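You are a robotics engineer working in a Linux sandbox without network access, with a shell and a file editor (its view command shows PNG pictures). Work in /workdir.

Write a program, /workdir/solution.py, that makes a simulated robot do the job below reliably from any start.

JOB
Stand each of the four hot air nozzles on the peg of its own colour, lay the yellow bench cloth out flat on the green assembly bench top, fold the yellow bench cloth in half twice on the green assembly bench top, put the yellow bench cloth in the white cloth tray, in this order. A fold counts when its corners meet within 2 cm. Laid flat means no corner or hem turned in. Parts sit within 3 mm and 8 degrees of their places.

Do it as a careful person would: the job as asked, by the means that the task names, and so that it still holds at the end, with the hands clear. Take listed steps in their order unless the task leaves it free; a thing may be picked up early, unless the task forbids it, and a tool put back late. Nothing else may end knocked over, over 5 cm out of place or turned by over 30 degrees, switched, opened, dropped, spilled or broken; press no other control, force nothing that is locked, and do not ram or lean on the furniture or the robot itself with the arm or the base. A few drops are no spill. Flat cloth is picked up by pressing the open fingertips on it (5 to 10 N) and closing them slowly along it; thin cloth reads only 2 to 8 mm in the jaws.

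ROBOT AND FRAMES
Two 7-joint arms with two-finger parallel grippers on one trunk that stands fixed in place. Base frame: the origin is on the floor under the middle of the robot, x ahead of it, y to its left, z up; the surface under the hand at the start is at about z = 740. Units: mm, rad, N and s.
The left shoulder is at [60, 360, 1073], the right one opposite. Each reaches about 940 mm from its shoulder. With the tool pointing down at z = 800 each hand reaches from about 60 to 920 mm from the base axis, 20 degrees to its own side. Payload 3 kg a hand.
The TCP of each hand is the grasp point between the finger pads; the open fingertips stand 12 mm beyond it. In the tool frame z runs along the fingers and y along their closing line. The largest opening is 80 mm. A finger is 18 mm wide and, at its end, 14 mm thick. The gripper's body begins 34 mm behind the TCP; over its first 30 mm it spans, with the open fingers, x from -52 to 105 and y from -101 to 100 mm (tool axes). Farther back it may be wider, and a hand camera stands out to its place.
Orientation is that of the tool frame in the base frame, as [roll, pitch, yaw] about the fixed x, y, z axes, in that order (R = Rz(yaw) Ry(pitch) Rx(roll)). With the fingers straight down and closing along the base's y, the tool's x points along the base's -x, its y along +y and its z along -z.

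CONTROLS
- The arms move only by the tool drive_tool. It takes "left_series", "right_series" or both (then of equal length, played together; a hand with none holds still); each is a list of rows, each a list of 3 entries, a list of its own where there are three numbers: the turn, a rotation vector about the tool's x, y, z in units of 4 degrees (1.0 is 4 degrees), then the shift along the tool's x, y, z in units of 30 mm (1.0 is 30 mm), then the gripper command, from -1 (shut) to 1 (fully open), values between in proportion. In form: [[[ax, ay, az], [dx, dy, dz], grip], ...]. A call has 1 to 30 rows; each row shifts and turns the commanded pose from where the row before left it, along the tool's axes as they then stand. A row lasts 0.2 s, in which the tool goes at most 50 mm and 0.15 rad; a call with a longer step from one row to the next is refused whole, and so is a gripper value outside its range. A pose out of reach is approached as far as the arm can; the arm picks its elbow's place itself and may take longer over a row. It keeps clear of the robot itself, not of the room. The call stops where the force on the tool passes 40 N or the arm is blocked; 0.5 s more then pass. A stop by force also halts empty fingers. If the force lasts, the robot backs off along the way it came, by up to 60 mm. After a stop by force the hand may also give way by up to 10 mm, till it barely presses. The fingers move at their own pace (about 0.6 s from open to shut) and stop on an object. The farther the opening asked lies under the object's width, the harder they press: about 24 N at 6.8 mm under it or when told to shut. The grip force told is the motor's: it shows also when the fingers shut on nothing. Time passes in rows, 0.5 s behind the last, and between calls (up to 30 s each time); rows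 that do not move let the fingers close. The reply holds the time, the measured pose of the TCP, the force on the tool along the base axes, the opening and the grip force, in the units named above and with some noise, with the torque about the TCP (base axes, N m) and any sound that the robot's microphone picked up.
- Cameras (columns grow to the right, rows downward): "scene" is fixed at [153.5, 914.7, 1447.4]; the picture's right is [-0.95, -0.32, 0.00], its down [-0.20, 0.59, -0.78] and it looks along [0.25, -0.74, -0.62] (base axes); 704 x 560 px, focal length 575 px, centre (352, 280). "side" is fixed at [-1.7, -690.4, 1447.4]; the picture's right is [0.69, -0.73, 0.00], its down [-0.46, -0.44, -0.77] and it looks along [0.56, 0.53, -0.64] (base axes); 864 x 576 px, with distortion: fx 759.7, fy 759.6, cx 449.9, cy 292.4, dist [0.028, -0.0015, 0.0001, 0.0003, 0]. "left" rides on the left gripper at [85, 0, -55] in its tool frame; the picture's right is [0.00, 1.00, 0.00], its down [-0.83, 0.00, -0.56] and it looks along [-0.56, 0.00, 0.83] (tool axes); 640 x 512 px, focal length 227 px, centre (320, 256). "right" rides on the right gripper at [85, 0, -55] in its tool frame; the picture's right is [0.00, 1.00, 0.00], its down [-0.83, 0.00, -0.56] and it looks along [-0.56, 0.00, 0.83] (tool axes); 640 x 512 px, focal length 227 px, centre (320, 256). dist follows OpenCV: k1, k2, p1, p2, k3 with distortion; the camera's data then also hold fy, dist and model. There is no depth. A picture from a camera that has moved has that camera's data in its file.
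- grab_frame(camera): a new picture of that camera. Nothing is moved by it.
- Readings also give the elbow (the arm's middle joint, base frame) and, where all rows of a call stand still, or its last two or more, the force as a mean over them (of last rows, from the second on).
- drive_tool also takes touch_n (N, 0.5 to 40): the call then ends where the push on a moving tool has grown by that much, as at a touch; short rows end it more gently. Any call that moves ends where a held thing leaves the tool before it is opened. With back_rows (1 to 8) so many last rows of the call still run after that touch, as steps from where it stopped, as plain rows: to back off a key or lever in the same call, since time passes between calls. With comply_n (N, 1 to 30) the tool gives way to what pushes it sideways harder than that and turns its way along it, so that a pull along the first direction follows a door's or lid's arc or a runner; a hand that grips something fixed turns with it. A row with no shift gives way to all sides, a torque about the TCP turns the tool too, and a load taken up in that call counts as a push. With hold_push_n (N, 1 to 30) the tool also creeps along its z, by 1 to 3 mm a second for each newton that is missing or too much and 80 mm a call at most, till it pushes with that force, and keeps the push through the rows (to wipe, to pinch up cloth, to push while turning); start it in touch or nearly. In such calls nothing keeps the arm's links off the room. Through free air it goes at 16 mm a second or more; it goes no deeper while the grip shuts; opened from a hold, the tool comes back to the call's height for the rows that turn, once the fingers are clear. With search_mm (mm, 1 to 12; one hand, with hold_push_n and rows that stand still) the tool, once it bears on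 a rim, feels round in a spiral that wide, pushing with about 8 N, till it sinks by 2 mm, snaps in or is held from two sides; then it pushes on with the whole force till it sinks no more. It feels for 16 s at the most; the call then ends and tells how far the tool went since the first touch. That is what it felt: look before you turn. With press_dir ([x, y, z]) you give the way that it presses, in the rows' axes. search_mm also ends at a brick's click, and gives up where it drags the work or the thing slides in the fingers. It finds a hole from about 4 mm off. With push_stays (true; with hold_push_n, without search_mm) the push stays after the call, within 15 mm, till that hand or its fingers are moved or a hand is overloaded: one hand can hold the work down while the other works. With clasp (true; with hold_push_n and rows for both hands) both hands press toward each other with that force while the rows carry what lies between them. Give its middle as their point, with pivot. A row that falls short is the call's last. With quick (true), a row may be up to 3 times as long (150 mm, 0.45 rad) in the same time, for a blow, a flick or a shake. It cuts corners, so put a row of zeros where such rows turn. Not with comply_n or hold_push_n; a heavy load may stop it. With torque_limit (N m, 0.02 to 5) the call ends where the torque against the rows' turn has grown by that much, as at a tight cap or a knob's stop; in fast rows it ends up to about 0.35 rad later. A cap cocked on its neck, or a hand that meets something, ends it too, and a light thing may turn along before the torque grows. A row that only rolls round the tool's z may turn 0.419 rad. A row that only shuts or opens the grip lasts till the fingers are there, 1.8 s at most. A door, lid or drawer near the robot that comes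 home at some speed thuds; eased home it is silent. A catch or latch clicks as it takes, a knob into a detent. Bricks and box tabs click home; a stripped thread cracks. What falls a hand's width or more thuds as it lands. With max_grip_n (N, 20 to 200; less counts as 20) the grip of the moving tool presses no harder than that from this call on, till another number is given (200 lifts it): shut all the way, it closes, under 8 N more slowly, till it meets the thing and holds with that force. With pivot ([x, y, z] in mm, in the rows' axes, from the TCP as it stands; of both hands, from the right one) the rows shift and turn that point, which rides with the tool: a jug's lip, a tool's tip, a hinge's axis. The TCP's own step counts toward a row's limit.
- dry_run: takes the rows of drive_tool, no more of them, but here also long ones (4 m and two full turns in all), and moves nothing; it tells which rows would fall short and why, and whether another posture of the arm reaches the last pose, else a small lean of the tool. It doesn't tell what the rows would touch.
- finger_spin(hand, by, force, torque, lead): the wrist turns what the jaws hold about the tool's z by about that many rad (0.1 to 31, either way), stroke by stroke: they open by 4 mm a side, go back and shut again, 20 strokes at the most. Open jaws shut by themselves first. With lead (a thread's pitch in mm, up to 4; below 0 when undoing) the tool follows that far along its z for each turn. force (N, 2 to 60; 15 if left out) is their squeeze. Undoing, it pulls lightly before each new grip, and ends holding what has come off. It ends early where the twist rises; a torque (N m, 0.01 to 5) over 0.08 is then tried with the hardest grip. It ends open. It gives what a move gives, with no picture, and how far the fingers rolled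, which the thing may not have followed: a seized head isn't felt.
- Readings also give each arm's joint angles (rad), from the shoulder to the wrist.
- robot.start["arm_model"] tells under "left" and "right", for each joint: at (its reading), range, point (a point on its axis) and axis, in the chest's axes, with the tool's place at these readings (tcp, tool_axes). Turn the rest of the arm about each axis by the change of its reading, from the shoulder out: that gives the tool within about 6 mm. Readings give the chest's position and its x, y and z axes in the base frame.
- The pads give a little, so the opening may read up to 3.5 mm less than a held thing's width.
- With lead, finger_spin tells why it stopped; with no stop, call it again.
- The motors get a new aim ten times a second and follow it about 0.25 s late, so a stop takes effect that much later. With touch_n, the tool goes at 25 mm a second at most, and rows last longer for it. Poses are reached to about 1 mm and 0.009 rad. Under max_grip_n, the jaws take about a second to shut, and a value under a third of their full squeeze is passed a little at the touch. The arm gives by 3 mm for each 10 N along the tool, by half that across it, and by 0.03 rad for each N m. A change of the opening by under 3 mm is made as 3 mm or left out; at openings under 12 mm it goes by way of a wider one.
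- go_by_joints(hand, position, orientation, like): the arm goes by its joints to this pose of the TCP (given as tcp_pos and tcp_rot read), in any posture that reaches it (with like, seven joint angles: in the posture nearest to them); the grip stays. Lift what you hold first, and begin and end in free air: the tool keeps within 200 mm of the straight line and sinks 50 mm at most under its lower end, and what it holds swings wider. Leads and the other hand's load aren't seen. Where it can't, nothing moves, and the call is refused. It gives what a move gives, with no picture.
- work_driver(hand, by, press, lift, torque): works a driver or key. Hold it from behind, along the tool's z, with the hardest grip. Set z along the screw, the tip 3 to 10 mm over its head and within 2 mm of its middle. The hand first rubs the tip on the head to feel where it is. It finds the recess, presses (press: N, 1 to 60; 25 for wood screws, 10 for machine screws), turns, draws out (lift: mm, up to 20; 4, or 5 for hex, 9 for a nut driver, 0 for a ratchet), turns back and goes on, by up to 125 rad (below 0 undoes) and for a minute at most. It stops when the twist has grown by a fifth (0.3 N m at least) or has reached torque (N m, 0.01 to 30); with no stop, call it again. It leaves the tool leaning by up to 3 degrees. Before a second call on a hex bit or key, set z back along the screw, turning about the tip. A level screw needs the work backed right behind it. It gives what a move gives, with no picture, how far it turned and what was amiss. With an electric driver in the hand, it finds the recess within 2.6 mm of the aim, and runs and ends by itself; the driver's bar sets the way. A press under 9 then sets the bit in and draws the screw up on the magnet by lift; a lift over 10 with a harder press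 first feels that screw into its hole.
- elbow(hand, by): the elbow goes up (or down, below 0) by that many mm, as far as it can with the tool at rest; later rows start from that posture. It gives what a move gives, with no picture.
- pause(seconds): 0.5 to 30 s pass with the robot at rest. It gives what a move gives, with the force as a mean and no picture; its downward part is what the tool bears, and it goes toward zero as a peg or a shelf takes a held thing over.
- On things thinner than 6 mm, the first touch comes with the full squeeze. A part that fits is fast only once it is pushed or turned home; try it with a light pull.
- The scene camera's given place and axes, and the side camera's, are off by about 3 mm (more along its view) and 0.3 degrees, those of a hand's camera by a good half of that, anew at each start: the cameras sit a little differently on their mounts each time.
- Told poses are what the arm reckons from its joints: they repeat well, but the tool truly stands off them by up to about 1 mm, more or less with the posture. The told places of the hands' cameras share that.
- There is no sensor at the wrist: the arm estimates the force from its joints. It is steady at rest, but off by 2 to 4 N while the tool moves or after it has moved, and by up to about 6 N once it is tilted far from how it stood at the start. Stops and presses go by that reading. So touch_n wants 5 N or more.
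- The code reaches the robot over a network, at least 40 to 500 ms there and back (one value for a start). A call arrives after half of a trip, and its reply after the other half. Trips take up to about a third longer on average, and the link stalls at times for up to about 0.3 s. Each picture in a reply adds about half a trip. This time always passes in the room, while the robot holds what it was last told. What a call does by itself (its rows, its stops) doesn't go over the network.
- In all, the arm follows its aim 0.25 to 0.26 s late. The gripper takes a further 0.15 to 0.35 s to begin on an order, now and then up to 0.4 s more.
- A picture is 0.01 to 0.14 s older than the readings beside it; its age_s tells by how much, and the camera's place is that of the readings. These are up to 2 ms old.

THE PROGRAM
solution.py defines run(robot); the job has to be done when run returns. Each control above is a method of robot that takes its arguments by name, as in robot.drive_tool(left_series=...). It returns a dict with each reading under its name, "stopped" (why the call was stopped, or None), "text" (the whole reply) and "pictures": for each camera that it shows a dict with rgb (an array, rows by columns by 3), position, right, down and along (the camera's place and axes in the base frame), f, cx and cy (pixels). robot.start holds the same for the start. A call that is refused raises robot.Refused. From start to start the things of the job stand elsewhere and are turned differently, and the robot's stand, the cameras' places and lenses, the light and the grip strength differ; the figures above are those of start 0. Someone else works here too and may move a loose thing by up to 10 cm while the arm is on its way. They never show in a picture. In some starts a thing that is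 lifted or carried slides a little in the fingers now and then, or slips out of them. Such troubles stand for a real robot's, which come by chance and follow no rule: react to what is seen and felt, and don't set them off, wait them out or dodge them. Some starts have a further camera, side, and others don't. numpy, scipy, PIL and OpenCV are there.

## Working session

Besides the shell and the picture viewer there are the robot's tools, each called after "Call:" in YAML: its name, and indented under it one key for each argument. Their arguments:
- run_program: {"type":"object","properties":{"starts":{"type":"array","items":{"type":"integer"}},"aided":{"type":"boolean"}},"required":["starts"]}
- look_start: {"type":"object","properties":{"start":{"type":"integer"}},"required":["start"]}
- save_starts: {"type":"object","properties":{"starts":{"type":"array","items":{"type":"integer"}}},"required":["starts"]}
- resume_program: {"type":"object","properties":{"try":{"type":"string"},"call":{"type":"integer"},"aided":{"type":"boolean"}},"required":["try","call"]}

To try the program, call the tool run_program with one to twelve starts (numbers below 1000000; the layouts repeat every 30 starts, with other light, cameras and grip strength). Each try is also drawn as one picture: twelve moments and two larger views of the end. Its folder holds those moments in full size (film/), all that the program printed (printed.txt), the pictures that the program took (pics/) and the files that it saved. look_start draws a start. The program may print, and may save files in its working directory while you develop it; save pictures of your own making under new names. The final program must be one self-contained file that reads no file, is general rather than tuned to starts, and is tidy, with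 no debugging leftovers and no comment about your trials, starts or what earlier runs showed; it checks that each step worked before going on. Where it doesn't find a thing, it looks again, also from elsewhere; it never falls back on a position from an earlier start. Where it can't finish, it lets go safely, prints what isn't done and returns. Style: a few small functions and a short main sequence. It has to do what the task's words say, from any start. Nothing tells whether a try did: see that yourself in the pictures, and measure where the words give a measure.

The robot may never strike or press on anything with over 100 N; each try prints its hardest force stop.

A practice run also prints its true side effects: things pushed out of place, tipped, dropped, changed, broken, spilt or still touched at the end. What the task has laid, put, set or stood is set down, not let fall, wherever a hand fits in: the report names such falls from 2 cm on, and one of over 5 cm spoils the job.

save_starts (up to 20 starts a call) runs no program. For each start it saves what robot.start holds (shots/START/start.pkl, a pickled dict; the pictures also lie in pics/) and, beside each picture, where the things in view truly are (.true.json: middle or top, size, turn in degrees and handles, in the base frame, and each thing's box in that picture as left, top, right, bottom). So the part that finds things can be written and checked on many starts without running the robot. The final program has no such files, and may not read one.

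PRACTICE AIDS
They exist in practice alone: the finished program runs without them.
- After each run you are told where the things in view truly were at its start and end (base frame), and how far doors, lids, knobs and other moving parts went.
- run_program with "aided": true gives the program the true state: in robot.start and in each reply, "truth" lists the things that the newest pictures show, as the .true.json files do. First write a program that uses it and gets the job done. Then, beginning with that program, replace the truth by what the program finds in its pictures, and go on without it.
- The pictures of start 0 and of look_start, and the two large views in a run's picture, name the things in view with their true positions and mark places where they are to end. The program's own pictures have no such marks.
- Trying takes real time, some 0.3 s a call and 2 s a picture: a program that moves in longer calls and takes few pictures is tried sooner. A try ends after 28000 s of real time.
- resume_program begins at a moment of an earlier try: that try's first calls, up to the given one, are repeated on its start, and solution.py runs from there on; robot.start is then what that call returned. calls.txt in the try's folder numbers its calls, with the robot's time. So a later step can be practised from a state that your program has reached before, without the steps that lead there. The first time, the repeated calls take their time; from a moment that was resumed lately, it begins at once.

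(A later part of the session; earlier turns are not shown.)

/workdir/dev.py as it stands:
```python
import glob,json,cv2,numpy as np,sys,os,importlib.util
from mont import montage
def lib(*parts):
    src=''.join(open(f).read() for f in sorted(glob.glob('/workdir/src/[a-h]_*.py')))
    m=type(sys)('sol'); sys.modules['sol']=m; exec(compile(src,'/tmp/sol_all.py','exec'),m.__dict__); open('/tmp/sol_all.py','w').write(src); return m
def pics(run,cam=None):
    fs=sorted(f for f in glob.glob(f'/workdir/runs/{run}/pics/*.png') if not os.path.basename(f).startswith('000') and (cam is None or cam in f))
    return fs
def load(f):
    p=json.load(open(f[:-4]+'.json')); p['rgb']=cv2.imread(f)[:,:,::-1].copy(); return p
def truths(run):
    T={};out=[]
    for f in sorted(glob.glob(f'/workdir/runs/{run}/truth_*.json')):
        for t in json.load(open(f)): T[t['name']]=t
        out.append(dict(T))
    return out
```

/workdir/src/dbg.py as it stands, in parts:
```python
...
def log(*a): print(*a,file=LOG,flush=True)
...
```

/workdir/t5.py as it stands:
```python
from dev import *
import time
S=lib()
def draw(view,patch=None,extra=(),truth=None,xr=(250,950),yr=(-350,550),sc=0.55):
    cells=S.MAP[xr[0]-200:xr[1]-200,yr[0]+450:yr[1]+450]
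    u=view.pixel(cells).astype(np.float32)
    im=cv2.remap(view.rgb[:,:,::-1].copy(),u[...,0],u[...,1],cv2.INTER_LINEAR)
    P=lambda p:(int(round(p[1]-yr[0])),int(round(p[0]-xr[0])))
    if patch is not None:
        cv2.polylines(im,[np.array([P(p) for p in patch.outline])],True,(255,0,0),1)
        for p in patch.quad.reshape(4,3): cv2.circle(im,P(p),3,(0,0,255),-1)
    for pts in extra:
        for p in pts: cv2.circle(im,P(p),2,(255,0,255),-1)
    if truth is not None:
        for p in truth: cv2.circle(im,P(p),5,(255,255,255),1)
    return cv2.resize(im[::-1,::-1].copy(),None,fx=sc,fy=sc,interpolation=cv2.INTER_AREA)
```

Call:
run_program:
  starts: [4,10,20,22]
  aided: true

```text
start 4: the program ran to its end; ended at 411 s after 146 calls; force stops 0; side effects: none; picture: runs/062_start4/film.png
truly, at the start (base frame, mm): fine nozzle middle [450.0, -312.0, 769.0], turned 57.0 degrees; small nozzle middle [501.0, -231.0, 769.0], turned -90.0 degrees; medium nozzle middle [444.0, -229.0, 769.0], turned -38.0 degrees; wide nozzle middle [501.0, -277.0, 769.0], turned -90.0 degrees; yellow bench cloth middle [578.0, 43.0, 763.0], its own corners [[631.0, 69.0, 741.0], [668.0, -5.0, 752.0], [537.0, -43.0, 741.0], [605.0, 163.0, 768.0]], 16% lying open; green assembly bench top top [700.0, 60.0, 740.0], turned -90.0 degrees; white cloth tray top [583.0, 383.0, 744.0], turned 98.0 degrees; nozzle panel middle [535.0, -300.0, 744.0], turned -90.0 degrees; nozzle rack middle [585.0, -300.0, 760.0], turned -90.0 degrees; cloth tray middle [583.0, 383.0, 755.0], turned -82.0 degrees
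truly, at the end (base frame, mm): fine nozzle middle [450.0, -312.0, 769.0], turned 57.0 degrees; small nozzle middle [501.0, -231.0, 769.0], turned -90.0 degrees; medium nozzle middle [444.0, -229.0, 769.0], turned -38.0 degrees; wide nozzle middle [501.0, -277.0, 769.0], turned -90.0 degrees; yellow bench cloth middle [588.0, 27.0, 742.0], its own corners [[797.0, -69.0, 756.0], [785.0, 165.0, 752.0], [378.0, 164.0, 747.0], [389.0, -82.0, 761.0]], 91% lying open; green assembly bench top top [700.0, 60.0, 740.0], turned -90.0 degrees; white cloth tray top [583.0, 383.0, 744.0], turned 98.0 degrees; nozzle panel middle [535.0, -300.0, 744.0], turned -90.0 degrees; nozzle rack middle [585.0, -300.0, 760.0], turned -90.0 degrees; cloth tray middle [583.0, 383.0, 755.0], turned -82.0 degrees
Not done: folding the cloth and putting it in the tray (cap).

start 10: the program ran to its end; ended at 65 s after 29 calls; force stops 0; side effects: none; picture: runs/062_start10/film.png
truly, at the start (base frame, mm): fine nozzle middle [294.0, -461.0, 752.0], turned 77.0 degrees; small nozzle middle [391.0, -372.0, 769.0], turned -23.0 degrees; medium nozzle middle [292.0, -423.0, 751.0], turned 76.0 degrees; wide nozzle middle [294.0, -312.0, 752.0], turned -87.0 degrees; yellow bench cloth middle [445.0, -10.0, 760.0], its own corners [[499.0, 23.0, 741.0], [549.0, -42.0, 751.0], [413.0, -92.0, 741.0], [452.0, 122.0, 743.0]], 18% lying open; green assembly bench top top [600.0, -40.0, 740.0], turned -90.0 degrees; white cloth tray top [469.0, 277.0, 744.0], turned 76.0 degrees; nozzle rack middle [485.0, -400.0, 760.0], turned -90.0 degrees; nozzle panel middle [435.0, -400.0, 744.0], turned -90.0 degrees; cloth tray middle [469.0, 277.0, 755.0], turned -104.0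 degrees
truly, at the end (base frame, mm): fine nozzle middle [294.0, -461.0, 752.0], turned 77.0 degrees; small nozzle middle [391.0, -372.0, 769.0], turned -23.0 degrees; medium nozzle middle [292.0, -423.0, 751.0], turned 76.0 degrees; wide nozzle middle [294.0, -312.0, 752.0], turned -87.0 degrees; yellow bench cloth middle [553.0, -113.0, 766.0], its own corners [[458.0, -149.0, 749.0], [633.0, -72.0, 741.0], [524.0, -68.0, 741.0], [576.0, -74.0, 778.0]], 15% lying open; green assembly bench top top [600.0, -40.0, 740.0], turned -90.0 degrees; white cloth tray top [469.0, 277.0, 744.0], turned 76.0 degrees; nozzle rack middle [485.0, -400.0, 760.0], turned -90.0 degrees; nozzle panel middle [435.0, -400.0, 744.0], turned -90.0 degrees
solution.py:724: RuntimeWarning: Mean of empty slice.
  return start + (offsets[aside < 12] @ direction)[offsets[aside < 12] @ direction > 0].mean() * direction
  ret = ret.dtype.type(ret / rcount)
m(p.quad[1]-p.quad[0],axis=-1)),'W',short(np.linalg.norm(p.quad[:,1]-p.quad[:,0],axis=-1)),[i for i in range(3) if p.is_folded(i)],'FLAT'*int(p.is_flat()),meet(),SPY.truth.get('yellow bench cloth',{}).get('lies_open'))
                                                                                                               ~~~~~^^^^^^^^^^^^^^^^
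ValueError: cannot convert float NaN to integer

start 20: the program ran to its end; ended at 367 s after 150 calls; force stops 0; side effects: none; picture: runs/062_start20/film.png
truly, at the start (base frame, mm): fine nozzle middle [448.0, -238.0, 769.0], turned -4.0 degrees; small nozzle middle [531.0, -234.0, 769.0], turned -81.0 degrees; medium nozzle middle [493.0, -369.0, 769.0], turned -90.0 degrees; wide nozzle middle [475.0, -317.0, 769.0], turned -32.0 degrees; yellow bench cloth middle [526.0, 84.0, 765.0], its own corners [[595.0, 126.0, 741.0], [606.0, 48.0, 748.0], [467.0, 32.0, 757.0], [581.0, 192.0, 741.0]], 17% lying open; green assembly bench top top [700.0, 60.0, 740.0], turned -90.0 degrees; white cloth tray top [556.0, 372.0, 744.0], turned 106.0 degrees; nozzle rack middle [585.0, -300.0, 760.0], turned -90.0 degrees; nozzle panel middle [535.0, -300.0, 744.0], turned -90.0 degrees; cloth tray middle [556.0, 372.0, 755.0], turned -74.0 degrees
truly, at the end (base frame, mm): fine nozzle middle [448.0, -238.0, 769.0], turned -4.0 degrees; small nozzle middle [531.0, -234.0, 769.0], turned -81.0 degrees; medium nozzle middle [493.0, -369.0, 769.0], turned -90.0 degrees; wide nozzle middle [475.0, -317.0, 769.0], turned -32.0 degrees; yellow bench cloth middle [566.0, 21.0, 746.0], its own corners [[795.0, 109.0, 741.0], [687.0, 33.0, 741.0], [387.0, -99.0, 787.0], [444.0, 139.0, 752.0]], 64% lying open; green assembly bench top top [700.0, 60.0, 740.0], turned -90.0 degrees; white cloth tray top [556.0, 372.0, 744.0], turned 106.0 degrees; nozzle panel middle [535.0, -300.0, 744.0], turned -90.0 degrees; nozzle rack middle [585.0, -300.0, 760.0], turned -90.0 degrees
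solution.py:724: RuntimeWarning: Mean of empty slice.
  return start + (offsets[aside < 12] @ direction)[offsets[aside < 12] @ direction > 0].mean() * direction
  ret = ret.dtype.type(ret / rcount)
m(p.quad[1]-p.quad[0],axis=-1)),'W',short(np.linalg.norm(p.quad[:,1]-p.quad[:,0],axis=-1)),[i for i in range(3) if p.is_folded(i)],'FLAT'*int(p.is_flat()),meet(),SPY.truth.get('yellow bench cloth',{}).get('lies_open'))
                                                                                                               ~~~~~^^^^^^^^^^^^^^^^
ValueError: cannot convert float NaN to integer

start 22: the program ran to its end; ended at 434 s after 163 calls; force stops 0; side effects: none; picture: runs/062_start22/film.png
truly, at the start (base frame, mm): fine nozzle middle [348.0, -468.0, 769.0], turned 41.0 degrees; small nozzle middle [350.0, -329.0, 769.0], turned 89.0 degrees; medium nozzle middle [415.0, -548.0, 751.0], turned 57.0 degrees; wide nozzle middle [357.0, -404.0, 769.0], turned -88.0 degrees; yellow bench cloth middle [523.0, -31.0, 765.0], its own corners [[579.0, 5.0, 742.0], [605.0, -72.0, 751.0], [465.0, -65.0, 761.0], [568.0, 78.0, 741.0]], 16% lying open; green assembly bench top top [600.0, -40.0, 740.0], turned -90.0 degrees; white cloth tray top [527.0, 290.0, 744.0], turned 83.0 degrees; nozzle rack middle [485.0, -400.0, 760.0], turned -90.0 degrees; nozzle panel middle [435.0, -400.0, 744.0], turned -90.0 degrees; cloth tray middle [527.0, 290.0, 755.0], turned -97.0 degrees
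truly, at the end (base frame, mm): fine nozzle middle [348.0, -468.0, 769.0], turned 41.0 degrees; small nozzle middle [350.0, -329.0, 769.0], turned 89.0 degrees; medium nozzle middle [415.0, -548.0, 751.0], turned 57.0 degrees; wide nozzle middle [357.0, -404.0, 769.0], turned -88.0 degrees; yellow bench cloth middle [531.0, -55.0, 747.0], its own corners [[626.0, -59.0, 741.0], [763.0, -136.0, 741.0], [357.0, -195.0, 752.0], [320.0, -51.0, 741.0]], 65% lying open; green assembly bench top top [600.0, -40.0, 740.0], turned -90.0 degrees; white cloth tray top [527.0, 290.0, 744.0], turned 83.0 degrees; nozzle rack middle [485.0, -400.0, 760.0], turned -90.0 degrees; nozzle panel middle [435.0, -400.0, 744.0], turned -90.0 degrees; cloth tray middle [527.0, 290.0, 755.0], turned -97.0 degrees
Not done: folding the cloth and putting it in the tray (cap).
```

```bash
cd /workdir; python3 cs.py '062*' | cut -c1-260
```

```text
== 062_start10
 put_cloth_away lane (350,-75.3,Tray(468.9,276.5,-14.1))
#10 [211,174,-54] mid [445,-2] A23329 0.18 diagonal l SLIP#22[hold<pinch<take_tip<take_tip<take_diagonal<lay_flat] Traceback (most recent call last): Traceback (most recent call last):
   [ 304] #29 pic left clot
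== 062_start20
 put_cloth_away lane (371.0,20.3,Tray(556.0,372.2,15.9))
#8 [173,159,-76] mid [526,97] A21327 0.17 diagonal r SLIP#18[take_diagonal<lay_flat]
#25 [147,144,19] mid [522,31] A15466 0.12 diagonal l r346 l339 short_hem spread:180/216
#70 [412,260,-5] mid [578,24] A78496 0.61 s:26 s:26
#78 [397,247,-11] mid [544,18] A80660 0.63 SLIP#82[hold<pinch<lay_flat]
#90 [404,237,-9] mid [545,14] A77435 0.61 spread:90/361 larm SLIP#97[hold<carry_line<spread<lay_flat] larm
#104 [153,149,59] mid [554,-3] A16919 0.13 diagonal r l179 rarm r354 short_hem spread:180/208 Traceback (most recent call last):
   [1551] #150 pic left clo
== 062_start22
 put_cloth_away lane (350,-62.9,Tray(525.6,290.9,-7.5))
#8 [172,157,-66] mid [523,-14] A20527 0.16 diagonal r l345 r404 short_hem spread:180/232
#53 [386,297,1] mid [571,-57] A107967 blunt 2/11/4/5 flaw 11/46/67/40 0.87 s:26 s:26
#63 [421,297,3] mid [554,-56] A117803 blunt 3/-13/3/5 flaw 11/44/5/8 0.94 s:26 s:26
#73 [421,295,-0.3] mid [553,-50] A117180 blunt 4/-11/4/5 flaw 13/33/21/12 0.94 spread:90/383 larm SLIP#79[hold<carry_line<spread<lay_flat] larm
#86 [309,192,-55] mid [584,-102] A40572 0.33 diagonal SLIP#91[hold<pinch<take_tip<take_tip<take_diagonal<lay_flat]
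#97 [299,192,-56] mid [581,-101] A39537 0.32 diagonal l r264 l274 r392 short_hem spread:180/200
#151 [389,234,1] mid [556,-75] A73626 0.59 s:26 s:26
#161 [425,214,8] mid [533,-75] A80533 0.65 withdraw
   [1557] #163 t=433.4 driv
== 062_start4
 put_cloth_away lane (373.0,34.7,Tray(583.8,384.4,7.7))
#8 [219,137,-76] mid [582,55] A20094 0.16 diagonal l SLIP#20[hold<pinch<take_tip<take_tip<take_diagonal<lay_flat]
#27 [185,146,-14] mid [550,3] A20548 0.16 diagonal l r302 l392 short_hem spread:180/202
#71 [386,256,-3] mid [581,51] A77161 0.61 s:26 s:26
#79 [446,219,-3] mid [570,53] A81573 0.64 spread:-90/378
#90 [425,269,-0.7] mid [587,42] A109265 blunt -3/4/-4/3 flaw 40/35/7/13 0.86 s:26 s:26 s:26
#101 [421,301,-2] mid [587,25] A120571 blunt 5/4/-1/4 flaw 6/10/9/26 0.97 s:26 s:26
#109 [424,299,-2] mid [587,25] A120617 blunt 3/4/-3/4 flaw 9/8/8/17 0.97 spread:0/260
#119 [389,299,1] mid [581,25] A113729 blunt 4/3/2/3 flaw 8/9/47/37 0.91 s:26 s:26
#127 [421,299,1] mid [597,27] A123595 blunt 5/4/11/5 flaw 19/9/8/18 L [402,412] W [292,285] []  meet [277,292,399,406,479,506] 0.99 s:18
#133 [421,299,1] mid [597,27] A123457 blunt 4/4/10/6 flaw 19/8/9/18 L [399,412] W [291,289] []  meet [277,292,399,406,479,506] 0.99 spread:-90/381
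#144 [425,271,0.6] mid [589,38] A111683 blunt 0/2/-1/8 flaw 39/33/9/4 0.91 withdraw
   [1279] #146 t=411.2 driv
```

```bash
cd /workdir && Y=-300,300 X=300,860 python3 cv.py 0.55 5 062_start20:70,78,90,150 062_start22:53,63,73,151,161 062_start4:71,79,90,101,109,119,127,133,144; for r in 20:93,99 22:76,80; do awk -v a=${r#*:} 'BEGIN{split(a,x,",")} match($0,/#[0-9]+/){n=substr($0,RSTART+1,RLENGTH-1)+0} n>=x[1]&&n<=x[2]' runs/062_start${r%:*}/log.txt | cut -c1-520; done
```

```text
18
[ 876] #93 t=223.7 drive  |l [347.6, -44.3, 756.1] F[-7.5, -1.1, 8.4] o3.0 q[0.6, 0.5, 0.3, 2.3, -0.4, 0.3, 1.2] |r [707.7, -67.4, 755.0] F[-0.5, 2.0, 6.7] o6.8 q[0.4, 0.9, 0.1, 1.5, -0.1, 0.7, 0.5] 
[ 881] #94 t=225.3 drive  |l [350.4, -43.4, 757.8] F[-0.6, -0.8, 3.2] o2.7 q[0.6, 0.5, 0.3, 2.3, -0.4, 0.3, 1.2] |r [707.2, -67.7, 755.4] F[-0.1, 2.0, 3.5] o2.7 q[0.4, 0.9, 0.1, 1.5, -0.1, 0.7, 0.5] 
[ 884] #95 t=226.4 drive  |l [349.9, -43.9, 782.4] F[0.1, -0.1, 0.5] o2.7 q[0.6, 0.5, 0.3, 2.4, -0.4, 0.4, 1.2] |r [707.4, -68.3, 779.8] F[0.3, 0.4, 0.0] o2.7 q[0.4, 0.9, 0.1, 1.5, -0.1, 0.8, 0.5] 
STEP spread t=226.4 #95 90.0 361.3
[ 888] #96 t=227.3 drive  |l [348.6, -43.1, 849.4] F[0.6, 0.6, 0.1] o2.7 q[0.5, 0.3, 0.4, 2.4, -0.2, 0.5, 1.1] |r [708.1, -68.1, 849.3] F[-0.6, 0.3, -0.1] o2.7 q[0.4, 0.8, 0.1, 1.5, -0.1, 0.9, 0.5] 
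[ 896] #97 t=229.5 drive  |l [407.5, -180.4, 1046.6] F[0.9, 0.8, 1.0] o2.7 q[0.6, 0.3, 0.5, 1.7, -0.2, 1.1, 1.1] |r [766.8, -193.8, 1053.3] F[0.9, 2.3, 0.0] o2.7 q[0.2, 0.6, 0.1, 1.3, -0.0, 1.3, 0.3] {'left hand out of reach, approached as far as the arm can': 'row 8 (row 8: the arm would meet the other arm; short by 15.0 mm and 0.0 rad)'}
SLIPPED hold:915 < carry_line:974 < spread:1063 < lay_flat:1105
[ 903] #98 t=231.9 drive  |l [407.5, -180.2, 1084.2] F[0.2, 0.2, 1.1] o39.7 q[0.6, 0.3, 0.5, 1.7, -0.1, 1.2, 1.1] {'left hand out of reach, approached as far as the arm can': 'row 6 (row 6: the arm would meet the other arm; short by 30.0 mm and 0.0 rad)'}
[ 916] #99 t=236.6 drive  |l [469.6, 519.0, 998.6] F[0.3, -0.4, 1.2] o77.5 q[0.1, -0.3, -0.5, 2.5, -0.2, 0.9, -1.8] 
[ 735] #76 t=201.8 drive  |l [361.8, -151.7, 753.8] F[-1.0, 2.3, 7.2] o2.4 q[1.1, 0.7, -0.1, 2.0, 0.1, 0.5, 0.9] |r [742.3, -164.1, 753.9] F[-1.3, 0.2, 7.5] o2.2 q[0.2, 0.9, 0.1, 1.5, -0.1, 0.7, 0.4] 
[ 739] #77 t=203.1 drive  |l [361.2, -150.6, 774.8] F[-0.2, -0.6, 0.0] o2.4 q[1.1, 0.6, -0.1, 2.0, 0.1, 0.5, 0.9] |r [741.6, -164.0, 774.8] F[-0.6, 1.9, 0.3] o2.2 q[0.2, 0.9, 0.1, 1.5, -0.1, 0.7, 0.4] 
STEP spread t=203.1 #77 90.0 383.6
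[ 743] #78 t=205.0 drive  |l [359.9, -150.1, 850.8] F[0.1, -0.2, -0.6] o2.4 q[1.1, 0.5, -0.1, 2.1, 0.1, 0.6, 1.0] |r [743.6, -165.0, 850.4] F[-0.2, -0.9, 0.9] o2.2 q[0.2, 0.8, 0.1, 1.5, -0.1, 0.9, 0.4] 
[ 748] #79 t=207.1 drive  |l [372.8, -224.1, 1006.9] F[1.6, -1.3, -0.6] o2.4 q[1.1, 0.4, -0.1, 1.7, 0.0, 1.0, 1.1] |r [759.8, -239.0, 1033.0] F[-1.3, 0.3, -0.9] o2.2 q[0.1, 0.5, 0.1, 1.4, -0.0, 1.2, 0.2] {'left hand out of reach, approached as far as the arm can': 'row 6 (row 6: the arm would meet the other arm; short by 30.0 mm and 0.0 rad)'}
SLIPPED hold:915 < carry_line:974 < spread:1063 < lay_flat:1105
[ 755] #80 t=210.2 drive  |l [372.2, -224.8, 1033.5] F[0.3, -1.2, -1.0] o40.3 q[0.6, 0.4, 0.5, 1.6, -0.2, 1.1, 1.2] {'left hand out of reach, approached as far as the arm can': 'row 5 (row 5: the arm would meet the other arm; short by 13.0 mm and 0.0 rad)'}
```

View /workdir/view/a.png

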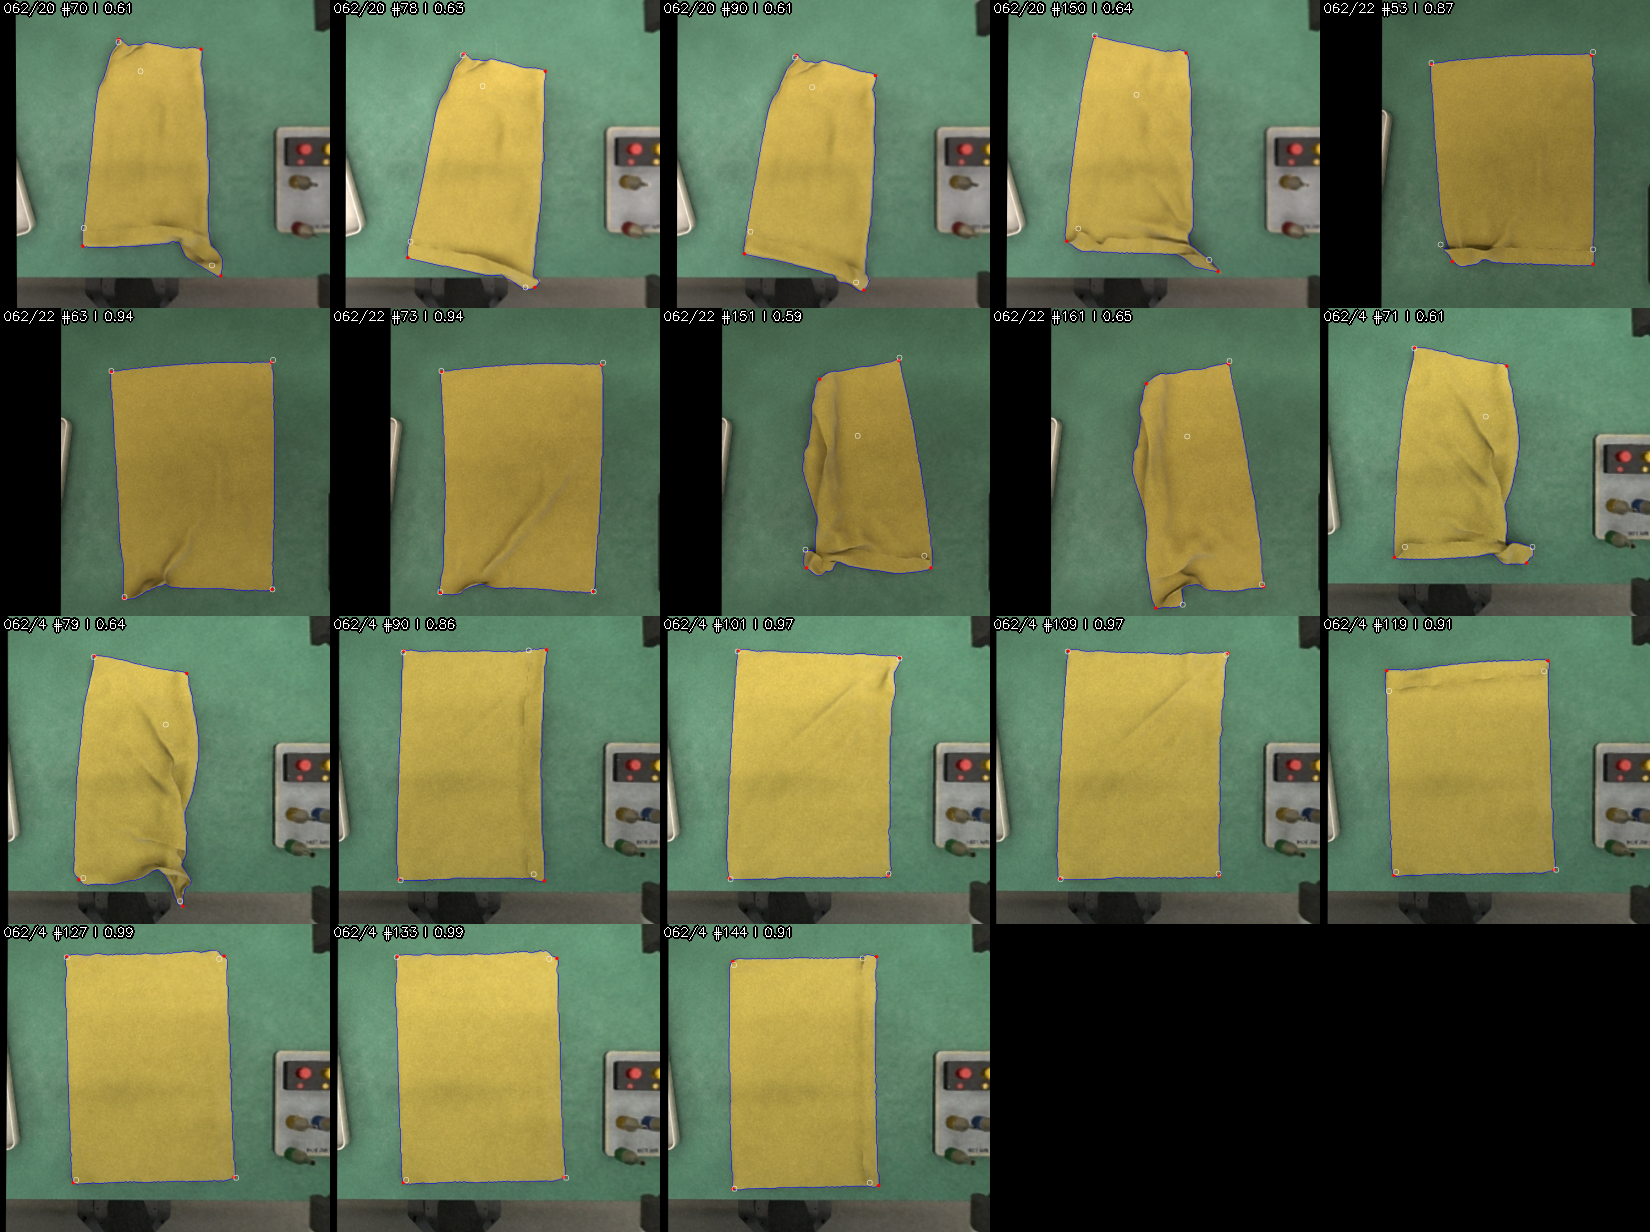

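```bash
cd /workdir && cat > lg.sh <<'EOF'
#!/bin/sh
# lg.sh RUN FROM TO [width]
awk -v a=$2 -v b=$3 'match($0,/#[0-9]+/){n=substr($0,RSTART+1,RLENGTH-1)+0} n>=a&&n<=b' /workdir/runs/$1/log.txt | sed 's/^\[ *[0-9]*\] //; s/, /,/g; s/ drive//' | if [ -z "$Q" ]; then sed 's/ q\[[^]]*\]//g'; else cat; fi | cut -c1-${4:-200}
EOF
chmod +x lg.sh; Q=1 ./lg.sh 062_start4 84 87 300; ./lg.sh 062_start4 15 20; ./lg.sh 062_start10 17 22; ./lg.sh 062_start22 87 91; ./lg.sh 062_start20 79 82;  ./lg.sh 062_start20 9 18; python3 - <<'EOF'
import pickle,numpy as np
d=pickle.load(open('shots/0/start.pkl','rb'))
for j in d['arm_model']['left']['joints'] if 'joints' in d['arm_model']['left'] else []: print(j)
EOF
```

```text
#84 t=215.2  |l [770.5,99.7,849.8] F[-0.6,-1.2,-0.7] o2.4 q[0.5,0.9,-0.2,1.2,0.2,1.0,0.2] |r [392.6,132.2,850.3] F[-0.7,0.4,1.1] o2.4 q[0.4,0.5,0.6,2.0,-0.4,0.7,1.4] 
#85 t=221.0  |l [779.4,-66.4,765.9] F[-1.0,0.2,0.5] o2.4 q[0.3,1.3,0.3,1.0,-0.4,0.5,0.7] |r [400.7,-66.3,766.3] F[0.0,-0.5,0.2] o2.4 q[0.2,0.4,0.4,2.5,-0.6,0.3,1.2] 
#86 t=223.6  |l [779.1,-81.6,865.5] F[-0.2,-1.3,-0.9] o49.6 q[0.3,1.1,0.4,1.0,-0.5,0.7,0.7] |r [399.6,-81.1,865.8] F[0.2,0.6,1.4] o50.3 q[-0.0,0.1,0.7,2.6,-0.2,0.5,0.8] 
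#87 t=227.7  |r [468.6,-519.8,999.1] F[0.3,-0.3,-0.1] o79.9 q[-0.3,-0.2,-0.1,2.5,-0.0,0.8,-1.9] 
#15 t=34.9  |r [543.1,14.9,1039.5] F[0.8,-0.4,0.1] o79.9 
#16 pic right cloth [[582,141,742],[619,-14,744],[792,242,741],[850,260,883]] 0.32
#17 t=38.2  |r [638.6,8.4,778.5] F[0.4,0.2,0.4] o44.2 
#18 t=39.8  |r [638.9,9.0,760.7] F[0.8,0.4,1.9] o44.2 
#19 t=42.7  |r [641.3,11.1,753.9] F[0.1,-0.2,6.3] o0.0 
#20 t=43.9  |r [640.6,10.3,775.5] F[0.9,0.0,2.4] o0.0 
SLIPPED hold:915 < pinch:934 < take_tip:1002 < take_tip:1299 < take_diagonal:1021 < lay_flat:1108
#17 t=34.3  |r [520.4,-96.7,1040.3] F[-1.9,-0.5,-1.5] o80.1 
#18 pic right cloth [[552,26,743],[573,-101,741],[731,105,741],[822,159,862]] 0.33
#19 t=38.0  |r [592.9,-78.9,779.9] F[-0.5,0.0,-0.6] o43.8 
#20 t=39.4  |r [593.2,-79.7,760.1] F[-0.8,-0.1,-0.1] o43.8 
#21 t=42.4  |r [596.6,-77.2,753.8] F[-3.5,0.1,7.7] o0.0 
#22 t=43.5  |r [594.9,-78.3,775.3] F[0.4,0.3,0.1] o0.0 
SLIPPED hold:915 < pinch:934 < take_tip:1002 < take_tip:1299 < take_diagonal:1021 < lay_flat:1108
#87 t=233.1  |l [468.1,520.5,999.5] F[0.3,-0.6,0.4] o80.0 
#88 t=236.6  |r [609.7,-237.7,780.4] F[-0.1,1.1,0.7] o44.0 
#89 t=238.2  |r [609.5,-238.2,760.2] F[-0.2,0.7,1.2] o44.0 
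#90 t=241.1  |r [610.7,-236.5,755.1] F[2.1,1.0,5.8] o0.0 
#91 t=242.3  |r [610.1,-236.8,776.7] F[0.0,-0.3,-0.6] o0.0 
SLIPPED hold:915 < pinch:934 < take_tip:1002 < take_tip:1299 < take_diagonal:1012 < lay_flat:1108
#79 t=189.3  |l [352.1,-43.1,778.8] F[0.0,-0.4,1.9] o35.9 |r [717.5,-66.0,779.6] F[-1.5,0.6,1.3] o35.9 
#80 t=190.7  |l [353.0,-45.1,759.6] F[0.3,-0.8,2.0] o35.9 |r [717.2,-66.0,760.4] F[-0.6,0.9,3.3] o35.9 
#81 t=193.3  |l [355.5,-46.2,755.9] F[-0.1,0.7,8.3] o3.0 |r [715.7,-65.7,755.5] F[-1.5,-0.6,5.9] o0.0 
#82 t=194.3  |l [355.5,-45.4,777.1] F[0.1,0.1,0.6] o2.7 |r [715.3,-66.3,777.9] F[-1.1,0.4,-0.5] o0.0 
SLIPPED hold:915 < pinch:934 < lay_flat:1104
#9 t=15.8  |l [471.2,518.6,1000.3] F[0.6,-0.3,1.6] o79.9 
#10 t=19.4  |r [495.5,22.9,780.5] F[-1.7,0.9,1.9] o44.0 
#11 t=20.8  |r [494.6,20.5,761.0] F[-0.3,-0.1,2.8] o44.0 
#12 t=23.0  |r [496.2,22.1,756.4] F[0.0,0.0,7.1] o7.8 
#13 t=24.5  |r [496.5,22.0,757.6] F[0.3,0.9,1.2] o7.0 
#14 t=26.0  |r [495.9,22.2,782.4] F[-0.1,0.8,-0.7] o4.3 
   NOTE r
#15 t=32.6  |r [679.2,-98.7,1028.4] F[-0.4,0.4,0.6] o4.3 
#16 t=34.5  |r [821.4,-209.9,898.1] F[-0.8,0.8,1.8] o4.3 
#17 t=38.0  |l [542.9,39.6,1040.2] F[0.3,0.5,1.0] o79.9 
#18 pic left cloth [[689,-183,741],[808,-155,741],[839,-224,895],[738,-131,741]] 0.1
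SLIPPED take_diagonal:1020 < lay_flat:1108
```

```bash
cd /workdir && Y=-330,330 X=300,900 python3 cv.py 0.45 6 062_start20:35:64 062_start22:10:45 062_start4:14:64 062_start10:11:22
```

```text
12
```

View /workdir/view/a.png

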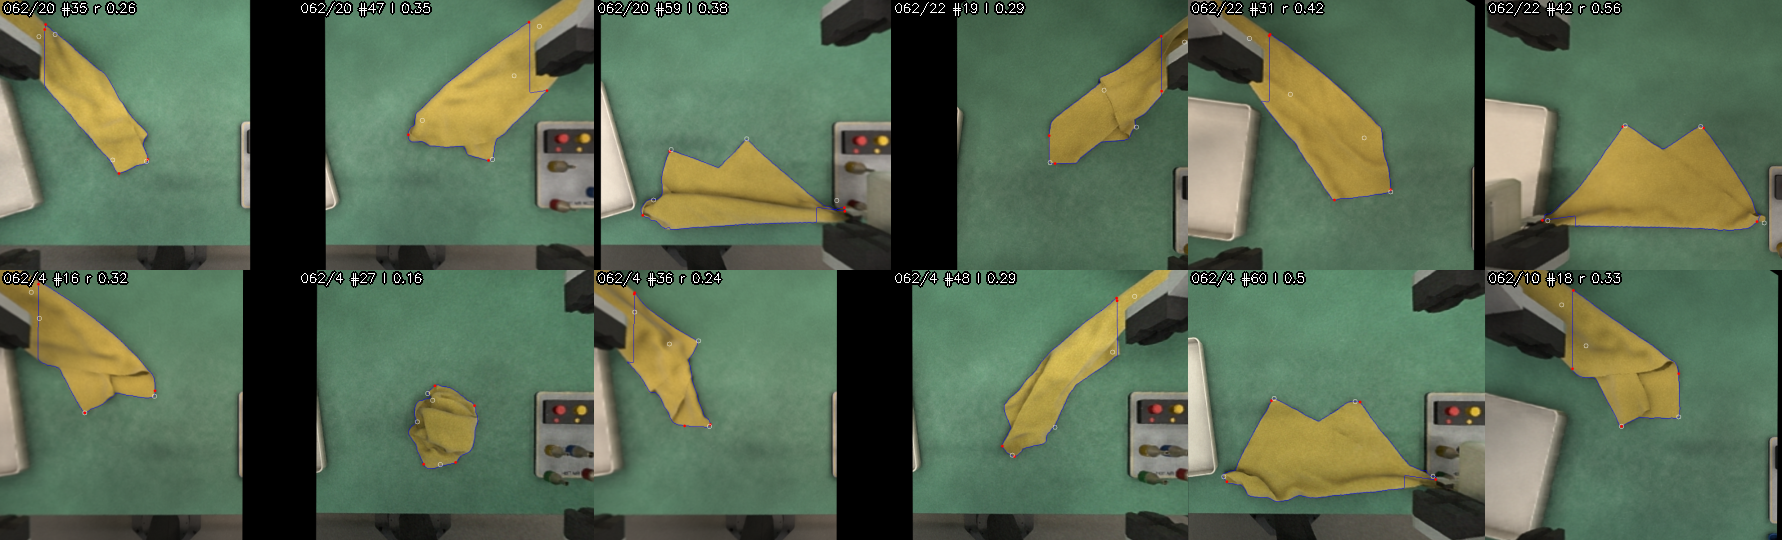

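```bash
cd /workdir && sed -n '/^def hem_grips/,/^def edge_grip/p;/^def carry_line/,/^def landing/p;/^def take_short_hem/,/^def smooth/p;/^def lay_out/,/^# ---/p' src/old/e_cloth_do_048.py; python3 cs.py '045*' | cut -c1-200;  python3 cs.py '036*' | cut -c1-200
```

```text
def carry_line(rig, span, places, end_turn=0.0, step=40):
    """Carries the cloth in both hands, this far apart, through places of their middle; it turns on the first leg."""
    middle, _, turn = hand_line(rig)
    paths = {hand: [] for hand in HANDS}
    for end in places:
        pieces = int(np.ceil(max(abs(end_turn - turn) / 20, length(end - middle) / 160, 1)))
        for share in np.arange(1, pieces + 1) / pieces:
            place, angle = middle + share * (end - middle), turn + share * (end_turn - turn)
            for hand in HANDS:
                offset = SIDE[hand] * span / 2 * heading(angle + 90)
                paths[hand].append(eased(Pose(place + offset, angle + OUTWARD[hand], jaw=0, step=step), hand))
        middle, turn = end, end_turn
    hold(rig, paths)


def stretch(rig, most):
    """Parts the hands until the cloth between them is taut, to this span at most, and returns the span to keep."""
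    more = (most - hand_line(rig)[1]) / 2
    rig.move({hand: [rig.aim[hand].moved(vec(0, more * SIDE[hand], 0), step=6)] for hand in HANDS}, touch_n=5)
    return hand_line(rig)[1] - 8


def landing(end, ahead, hang, drag):
def take_short_hem(rig, lane):
    """Lays the cloth down doubled along its held diagonal, and moves one hand to the corner next to the other's."""
    mover, keeper = HANDS if lane.y > 0 else HANDS[::-1]
    carry_line(rig, 360, [lane.point(330, 0, 1050)])
    carry_line(rig, stretch(rig, 470), landing(lane.point(70, 0, 795), heading(180), 250, 45))
    rig.go(mover, rig.aim[mover].but(p=lane.point(70, 175 * SIDE[mover], 778)))
    release(rig, [mover])
    patch = cloth_patch(look_down(rig, mover, lane.point(230, 60 * SIDE[mover], 1060)))
    grips = patch and {mover: hem_grip(mover, patch.extreme(heading(27 * SIDE[keeper])), rig.aim[keeper].p, patch)}
    if not grips or not lane.allows(grips):
        raise Slipped
    pinch(rig, grips)


def short_hem_grips(patch):
    """Grips for both hands on the corners of the neater end of the cloth, if that is a short hem across the lane."""
    end = min((0, 1), key=patch.hem_flaw)
    right, left = patch.quad[end]
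    if patch.hem_flaw(end) < 36 and patch.box.long > 340 and abs(patch.box.turn) < 45:
        return {"left": hem_grip("left", left, right, patch), "right": hem_grip("right", right, left, patch)}
    return None


def spread(rig, lane, way, slack=False):
    """Lifts the cloth by its held short hem and draws it out along the lane, away from the robot or (-1) towards it."""
    middle, span, turn = hand_line(rig)
    widest = CLOTH_SHORT - 2 * SIDE_INSET
    span = np.clip(span + 3, 200, widest)
    places = landing(lane.point(455 if way > 0 else 22, 0, 770), way * heading(0), CLOTH_LONG - HEM_INSET, 25)
    carry_line(rig, span, [at_height(middle, 850)], turn)
    carry_line(rig, span, [places[0] + vec(60 * way, 0, -20)])
    carry_line(rig, stretch(rig, widest + 9) if slack else span, places)
    release(rig, HANDS)


def smooth(rig, lane, patch):
def lay_out(rig, lane, patch, favoured):
    """Spreads the cloth by a short hem, which has to be found first unless it lies ready."""
    if (grips := short_hem_grips(patch)) and lane.allows(grips):
        pinch(rig, grips)
        spread(rig, lane, -1 if hand_line(rig)[0][0] > patch.middle[0] else 1)
    else:
        take_diagonal(rig, lane, patch, favoured)
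        take_short_hem(rig, lane)
        spread(rig, lane, 1, slack=True)


# ---------------------------------------------------------------- folding and stowing
== 045_start16
 put_cloth_away lane (374.0,19.5,Tray(593.0,367.4,-13.8))
#8 [183,177,30] mid [535,0.4] A22831 flaw 208 139 0.17 lay_out diagonal l r356 short_hem spread:1 SLIP#36[hold<carry_line<spread]
#43 [417,156,-2] mid [631,109] A45648 flaw 223 219 0.37 lay_out diagonal l r237 l329 r322 l378 short_hem spread:1
#111 [411,297,0.0] mid [641,36] A110728 flaw 21 77 0.89 lay_out F#115 spread:1
#124 [399,299,1] mid [659,9] A114421 flaw 22 6 0.91 smooth
#129 [395,300,1] mid [598,7] A115006 flaw 19 4 0.93 smooth
#134 [395,302,2] mid [657,10] A114016 flaw 22 4 0.92 smooth
#139 [394,302,1] mid [596,7] A115284 flaw 19 4 0.92 lay_out lost#142 spread:-1
#151 [419,301,-13] mid [557,-20] A112977 flaw 34 26 0.9 lay_out SLIP#155[hold<pinch]
#163 [415,299,-13] mid [555,-16] A109273 flaw 34 27 0.87 lay_out SLIP#167[hold<pinch]
#175 [411,299,-13] mid [555,-16] A106628 flaw 34 36 0.85 lay_out F#178 spread:1
#187 [385,303,5] mid [661,6] A107104 flaw 20 29 0.85 withdraw
   [1402] #189 t=473.9 driv
== 045_start19
 put_cloth_away lane (372.0,51.5,Tray(647.9,414.6,6.1))
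#8 [184,177,-58] mid [569,56] A19794 flaw 211 173 0.16 lay_out diagonal l r335 l364 short_hem spread:1
#51 [428,302,-1] mid [649,56] A123071 flaw 16 13 L [411,401] W [289,289] [] meet [280,283,399,403,487,493] 0.96 smooth
#57 [429,303,-1] mid [589,58] A125217 flaw 11 12 L [412,411] W [300,292] [0] meet [282,295,406,409,497,501] 1.0 fold_once before [[202,145,1],[201,-137,9],[-205,-146,8],[-207,149,4]] hung240 meet 294 
#69 [307,215,30] mid [552,45] A64405 flaw 99 93 L [297,296] W [201,207] [1] meet [9,14,286,291,293,298] 0.51 fold_again before [[153,-99,6],[-133,-92,11],[-140,-100,1],[158,-93,2]] hung160 meet 48 [[2
#82 [215,174,-61] mid [630,46] A33859 flaw 173 137 L [198,207] W [126,168] [] meet [1,17,18,27,28,35] 0.27 lay_out diagonal l SLIP#91[take_diagonal]
#99 [158,144,12] mid [565,48] A16840 flaw 176 219 0.13 lay_out diagonal l SLIP#108[take_diagonal]
#117 [169,150,16] mid [566,44] A17929 flaw 272 180 0.14 lay_out diagonal l SLIP#126[take_diagonal]
#134 [179,125,20] mid [572,52] A17075 flaw 207 215 0.13 lay_out diagonal r l323 F#158 r385 short_hem spread:1
#179 [400,295,1] mid [664,80] A102057 flaw 81 15 0.78 lay_out diagonal l r322 l333 r339 l329 SLIP#230[take_diagonal]
#239 [371,196,-22] mid [679,-80] A48630 flaw 267 227 0.37 withdraw
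   [1798] #241 t=570.7 driv
== 045_start3
 put_cloth_away lane (371.0,48.3,Tray(594.5,396.5,-1.7))
#8 [211,152,80] mid [513,77] A20094 flaw 172 267 0.16 lay_out diagonal l r355 short_hem lost#32 spread:1
#42 [409,261,-0.6] mid [642,63] A97433 flaw 80 49 0.78 lay_out diagonal F#46 l r309 l326 r313 l327 SLIP#94[take_diagonal]
#103 [365,198,-26] mid [675,-74] A52609 flaw 213 235 0.41 lay_out diagonal r l229 r349 short_hem spread:1
#149 [422,251,-4] mid [656,66] A97077 flaw 88 51 0.78 lay_out diagonal l r266 l339 r343 l376 short_hem spread:1 lost#210 SLIP#211[hold<carry_line<spread]
#220 [240,147,6] mid [522,30] A23957 flaw 190 203 0.18 withdraw
   [1720] #222 t=517.0 driv
== 045_start7
 put_cloth_away lane (372.0,32.5,Tray(597.9,387.9,-11.6))
#8 [218,182,-84] mid [554,76] A26305 flaw 148 155 0.21 lay_out diagonal l r369 short_hem spread:1
#40 [421,303,-0.5] mid [643,36] A120716 flaw 13 20 0.96 smooth
#45 [423,304,-0.5] mid [588,38] A123732 flaw 8 15 L [408,411] W [299,289] [0] meet [285,295,399,410,493,502] 0.98 fold_once before [[204,145,1],[196,-139,14],[-203,-149,6],[-206,146,7]] hung240 meet 2
#58 [307,212,31] mid [550,28] A63821 flaw 108 93 L [300,297] W [191,204] [] meet [6,21,283,288,297,303] 0.51 lay_out diagonal l r211 l361 short_hem spread:1
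#104 [411,281,5] mid [679,51] A82710 flaw 100 40 0.65 lay_out diagonal l r405 short_hem spread:1
#136 [392,299,4] mid [669,42] A102363 flaw 27 25 0.8 lay_out diagonal l r335 l354 short_hem spread:1
#179 [419,301,-4] mid [653,48] A120430 flaw 9 15 0.95 withdraw
   [1532] #181 t=486.2 driv
== 036_start10
 put_cloth_away lane (350,-75.2,Tray(469.0,276.1,-13.8))
#10 [212,174,-55] mid [444,-2] A23317 flaw 243 168 0.18 lay_out diagonal l r411 short_hem spread:1
#44 [421,262,-3] mid [622,-75] A95863 flaw 51 69 0.76 lay_out diagonal F#48 l r422 short_hem spread:1
#79 [406,254,1] mid [637,-121] A82833 flaw 77 67 0.66 lay_out diagonal F#83 r F#92 l442 short_hem spread:1
#112 [409,301,4] mid [625,-96] A117998 flaw 14 20 0.95 smooth
#117 [425,300,4] mid [583,-103] A123029 flaw 4 17 L [414,411] W [296,282] [] meet [285,296,411,415,499,511] 0.99 smooth
#121 [426,301,4] mid [612,-99] A123993 flaw 4 4 L [416,414] W [292,293] [0] meet [293,296,414,417,503,515] 1.0 fold_once
#131 [307,212,29] mid [528,-79] A63925 flaw 98 93 L [297,301] W [203,205] [1] meet [6,9,290,295,298,303] 0.51 fold_again
#141 [218,154,-60] mid [466,-115] A31887 flaw 154 162 L [203,209] W [143,140] [2] meet [9,22,25,27,37,38] 0.26 stow
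#155 [215,157,-10] mid [460,282] A31464 flaw 158 161 L [208,202] W [140,138] [2] meet [3,21,22,23,30,31] 0.26 lane (350,-75.8,Tray(468.7,274.8,-13.8)) withdraw
   [1343] #159 t=369.4 driv
== 036_start12
 put_cloth_away lane (374.0,29.0,Tray(658.8,393.0,17.7))
#8 [235,167,81] mid [598,84] A26637 flaw 173 227 0.21 lay_out diagonal l r405 short_hem spread:1
#39 [415,299,0.4] mid [642,21] A114465 flaw 28 58 0.91 smooth
#44 [423,299,-0.9] mid [604,25] A121075 flaw 24 23 L [412,392] W [289,275] [] meet [273,273,384,411,468,496] 0.97 smooth
#49 [426,301,-1] mid [634,26] A123907 flaw 27 5 L [415,403] W [280,295] [] meet [273,297,391,416,481,506] 1.0 smooth
#55 [424,301,-2] mid [598,29] A123556 flaw 23 8 L [415,397] W [290,290] [] meet [275,292,390,416,478,507] 0.99 lay_out spread:1
#66 [410,302,-0.3] mid [643,23] A119069 flaw 20 9 0.93 smooth
#71 [419,302,0.4] mid [600,21] A123548 flaw 22 14 L [413,389] W [298,284] [] meet [277,286,386,413,468,508] 0.97 smooth
#76 [425,301,-1] mid [637,22] A124131 flaw 22 6 L [416,394] W [290,293] [] meet [274,295,391,415,479,507] 1.0 smooth F#77
#80 [423,302,-0.8] mid [637,22] A124019 flaw 23 6 L [415,395] W [288,292] [] meet [275,294,389,414,475,508] 1.0 lay_out diagonal l r381 l414 short_hem lost#114 spread:1
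#124 [411,257,-2] mid [654,68] A84335 flaw 105 68 0.67 lay_out diagonal F#128 l r423 short_hem spread:1
#157 [415,299,-3] mid [650,61] A109353 flaw 26 30 0.87 lay_out F#161 spread:-1
#170 [401,316,-1] mid [573,19] A115978 flaw 23 17 0.9 withdraw
   [1554] #172 t=459.0 driv
== 036_start14
 put_cloth_away lane (372.0,77.5,Tray(607.4,440.9,-18.5))
#8 [184,163,23] mid [620,104] A21940 flaw 202 155 0.17 lay_out diagonal l r420 short_hem spread:1
#39 [419,296,0.7] mid [653,64] A111711 flaw 56 89 0.9 lay_out diagonal l r352 l376 r390 F#84 l370 SLIP#88[take_diagonal]
#95 [432,229,-58] mid [655,30] A65857 flaw 205 255 L [440,424] W [100,43] [] meet [103,130,217,227,304,432] 0.5 lay_out diagonal r F#107 l409 short_hem SLIP#116[take_short_hem]
#123 [454,227,66] mid [480,77] A55188 flaw 271 90 0.42 lay_out diagonal l r369 F#146 l406 short_hem spread:1
#166 [421,246,-2] mid [660,100] A90669 flaw 111 62 0.72 lay_out diagonal r l345 r445 short_hem spread:1
#212 [365,161,-9] mid [684,228] A34426 flaw 250 200 L [355,313] W [56,104] [] meet [59,140,156,169,213,310] 0.27 withdraw
   [2040] #214 t=544.9 driv
== 036_start4
 put_cloth_away lane (373.0,34.2,Tray(584.0,383.8,7.9))
#8 [220,136,-77] mid [582,55] A20184 flaw 244 195 0.16 lay_out diagonal l r344 F#30 l384 F#42 r432 short_hem spread:1
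#64 [432,241,-5] mid [661,55] A90863 flaw 104 59 0.72 lay_out diagonal l r397 l392 F#97 r404 short_hem spread:1
#117 [400,263,-0.8] mid [664,42] A90303 flaw 101 39 0.71 lay_out diagonal r l348 F#140 r419 short_hem SLIP#153[hold<pinch<take_short_hem]
#160 [491,212,-87] mid [497,22] A68413 flaw 91 64 L [488,210] W [219,235] [] meet [166,219,228,349,353,444] 0.55 lay_out diagonal F#165 l r343 l365 r333 l324 SLIP#210[take_diagonal]
#218 [413,128,-40] mid [687,-43] A39105 flaw 241 248 0.31 withdraw
   [2092] #220 t=557.0 driv
```

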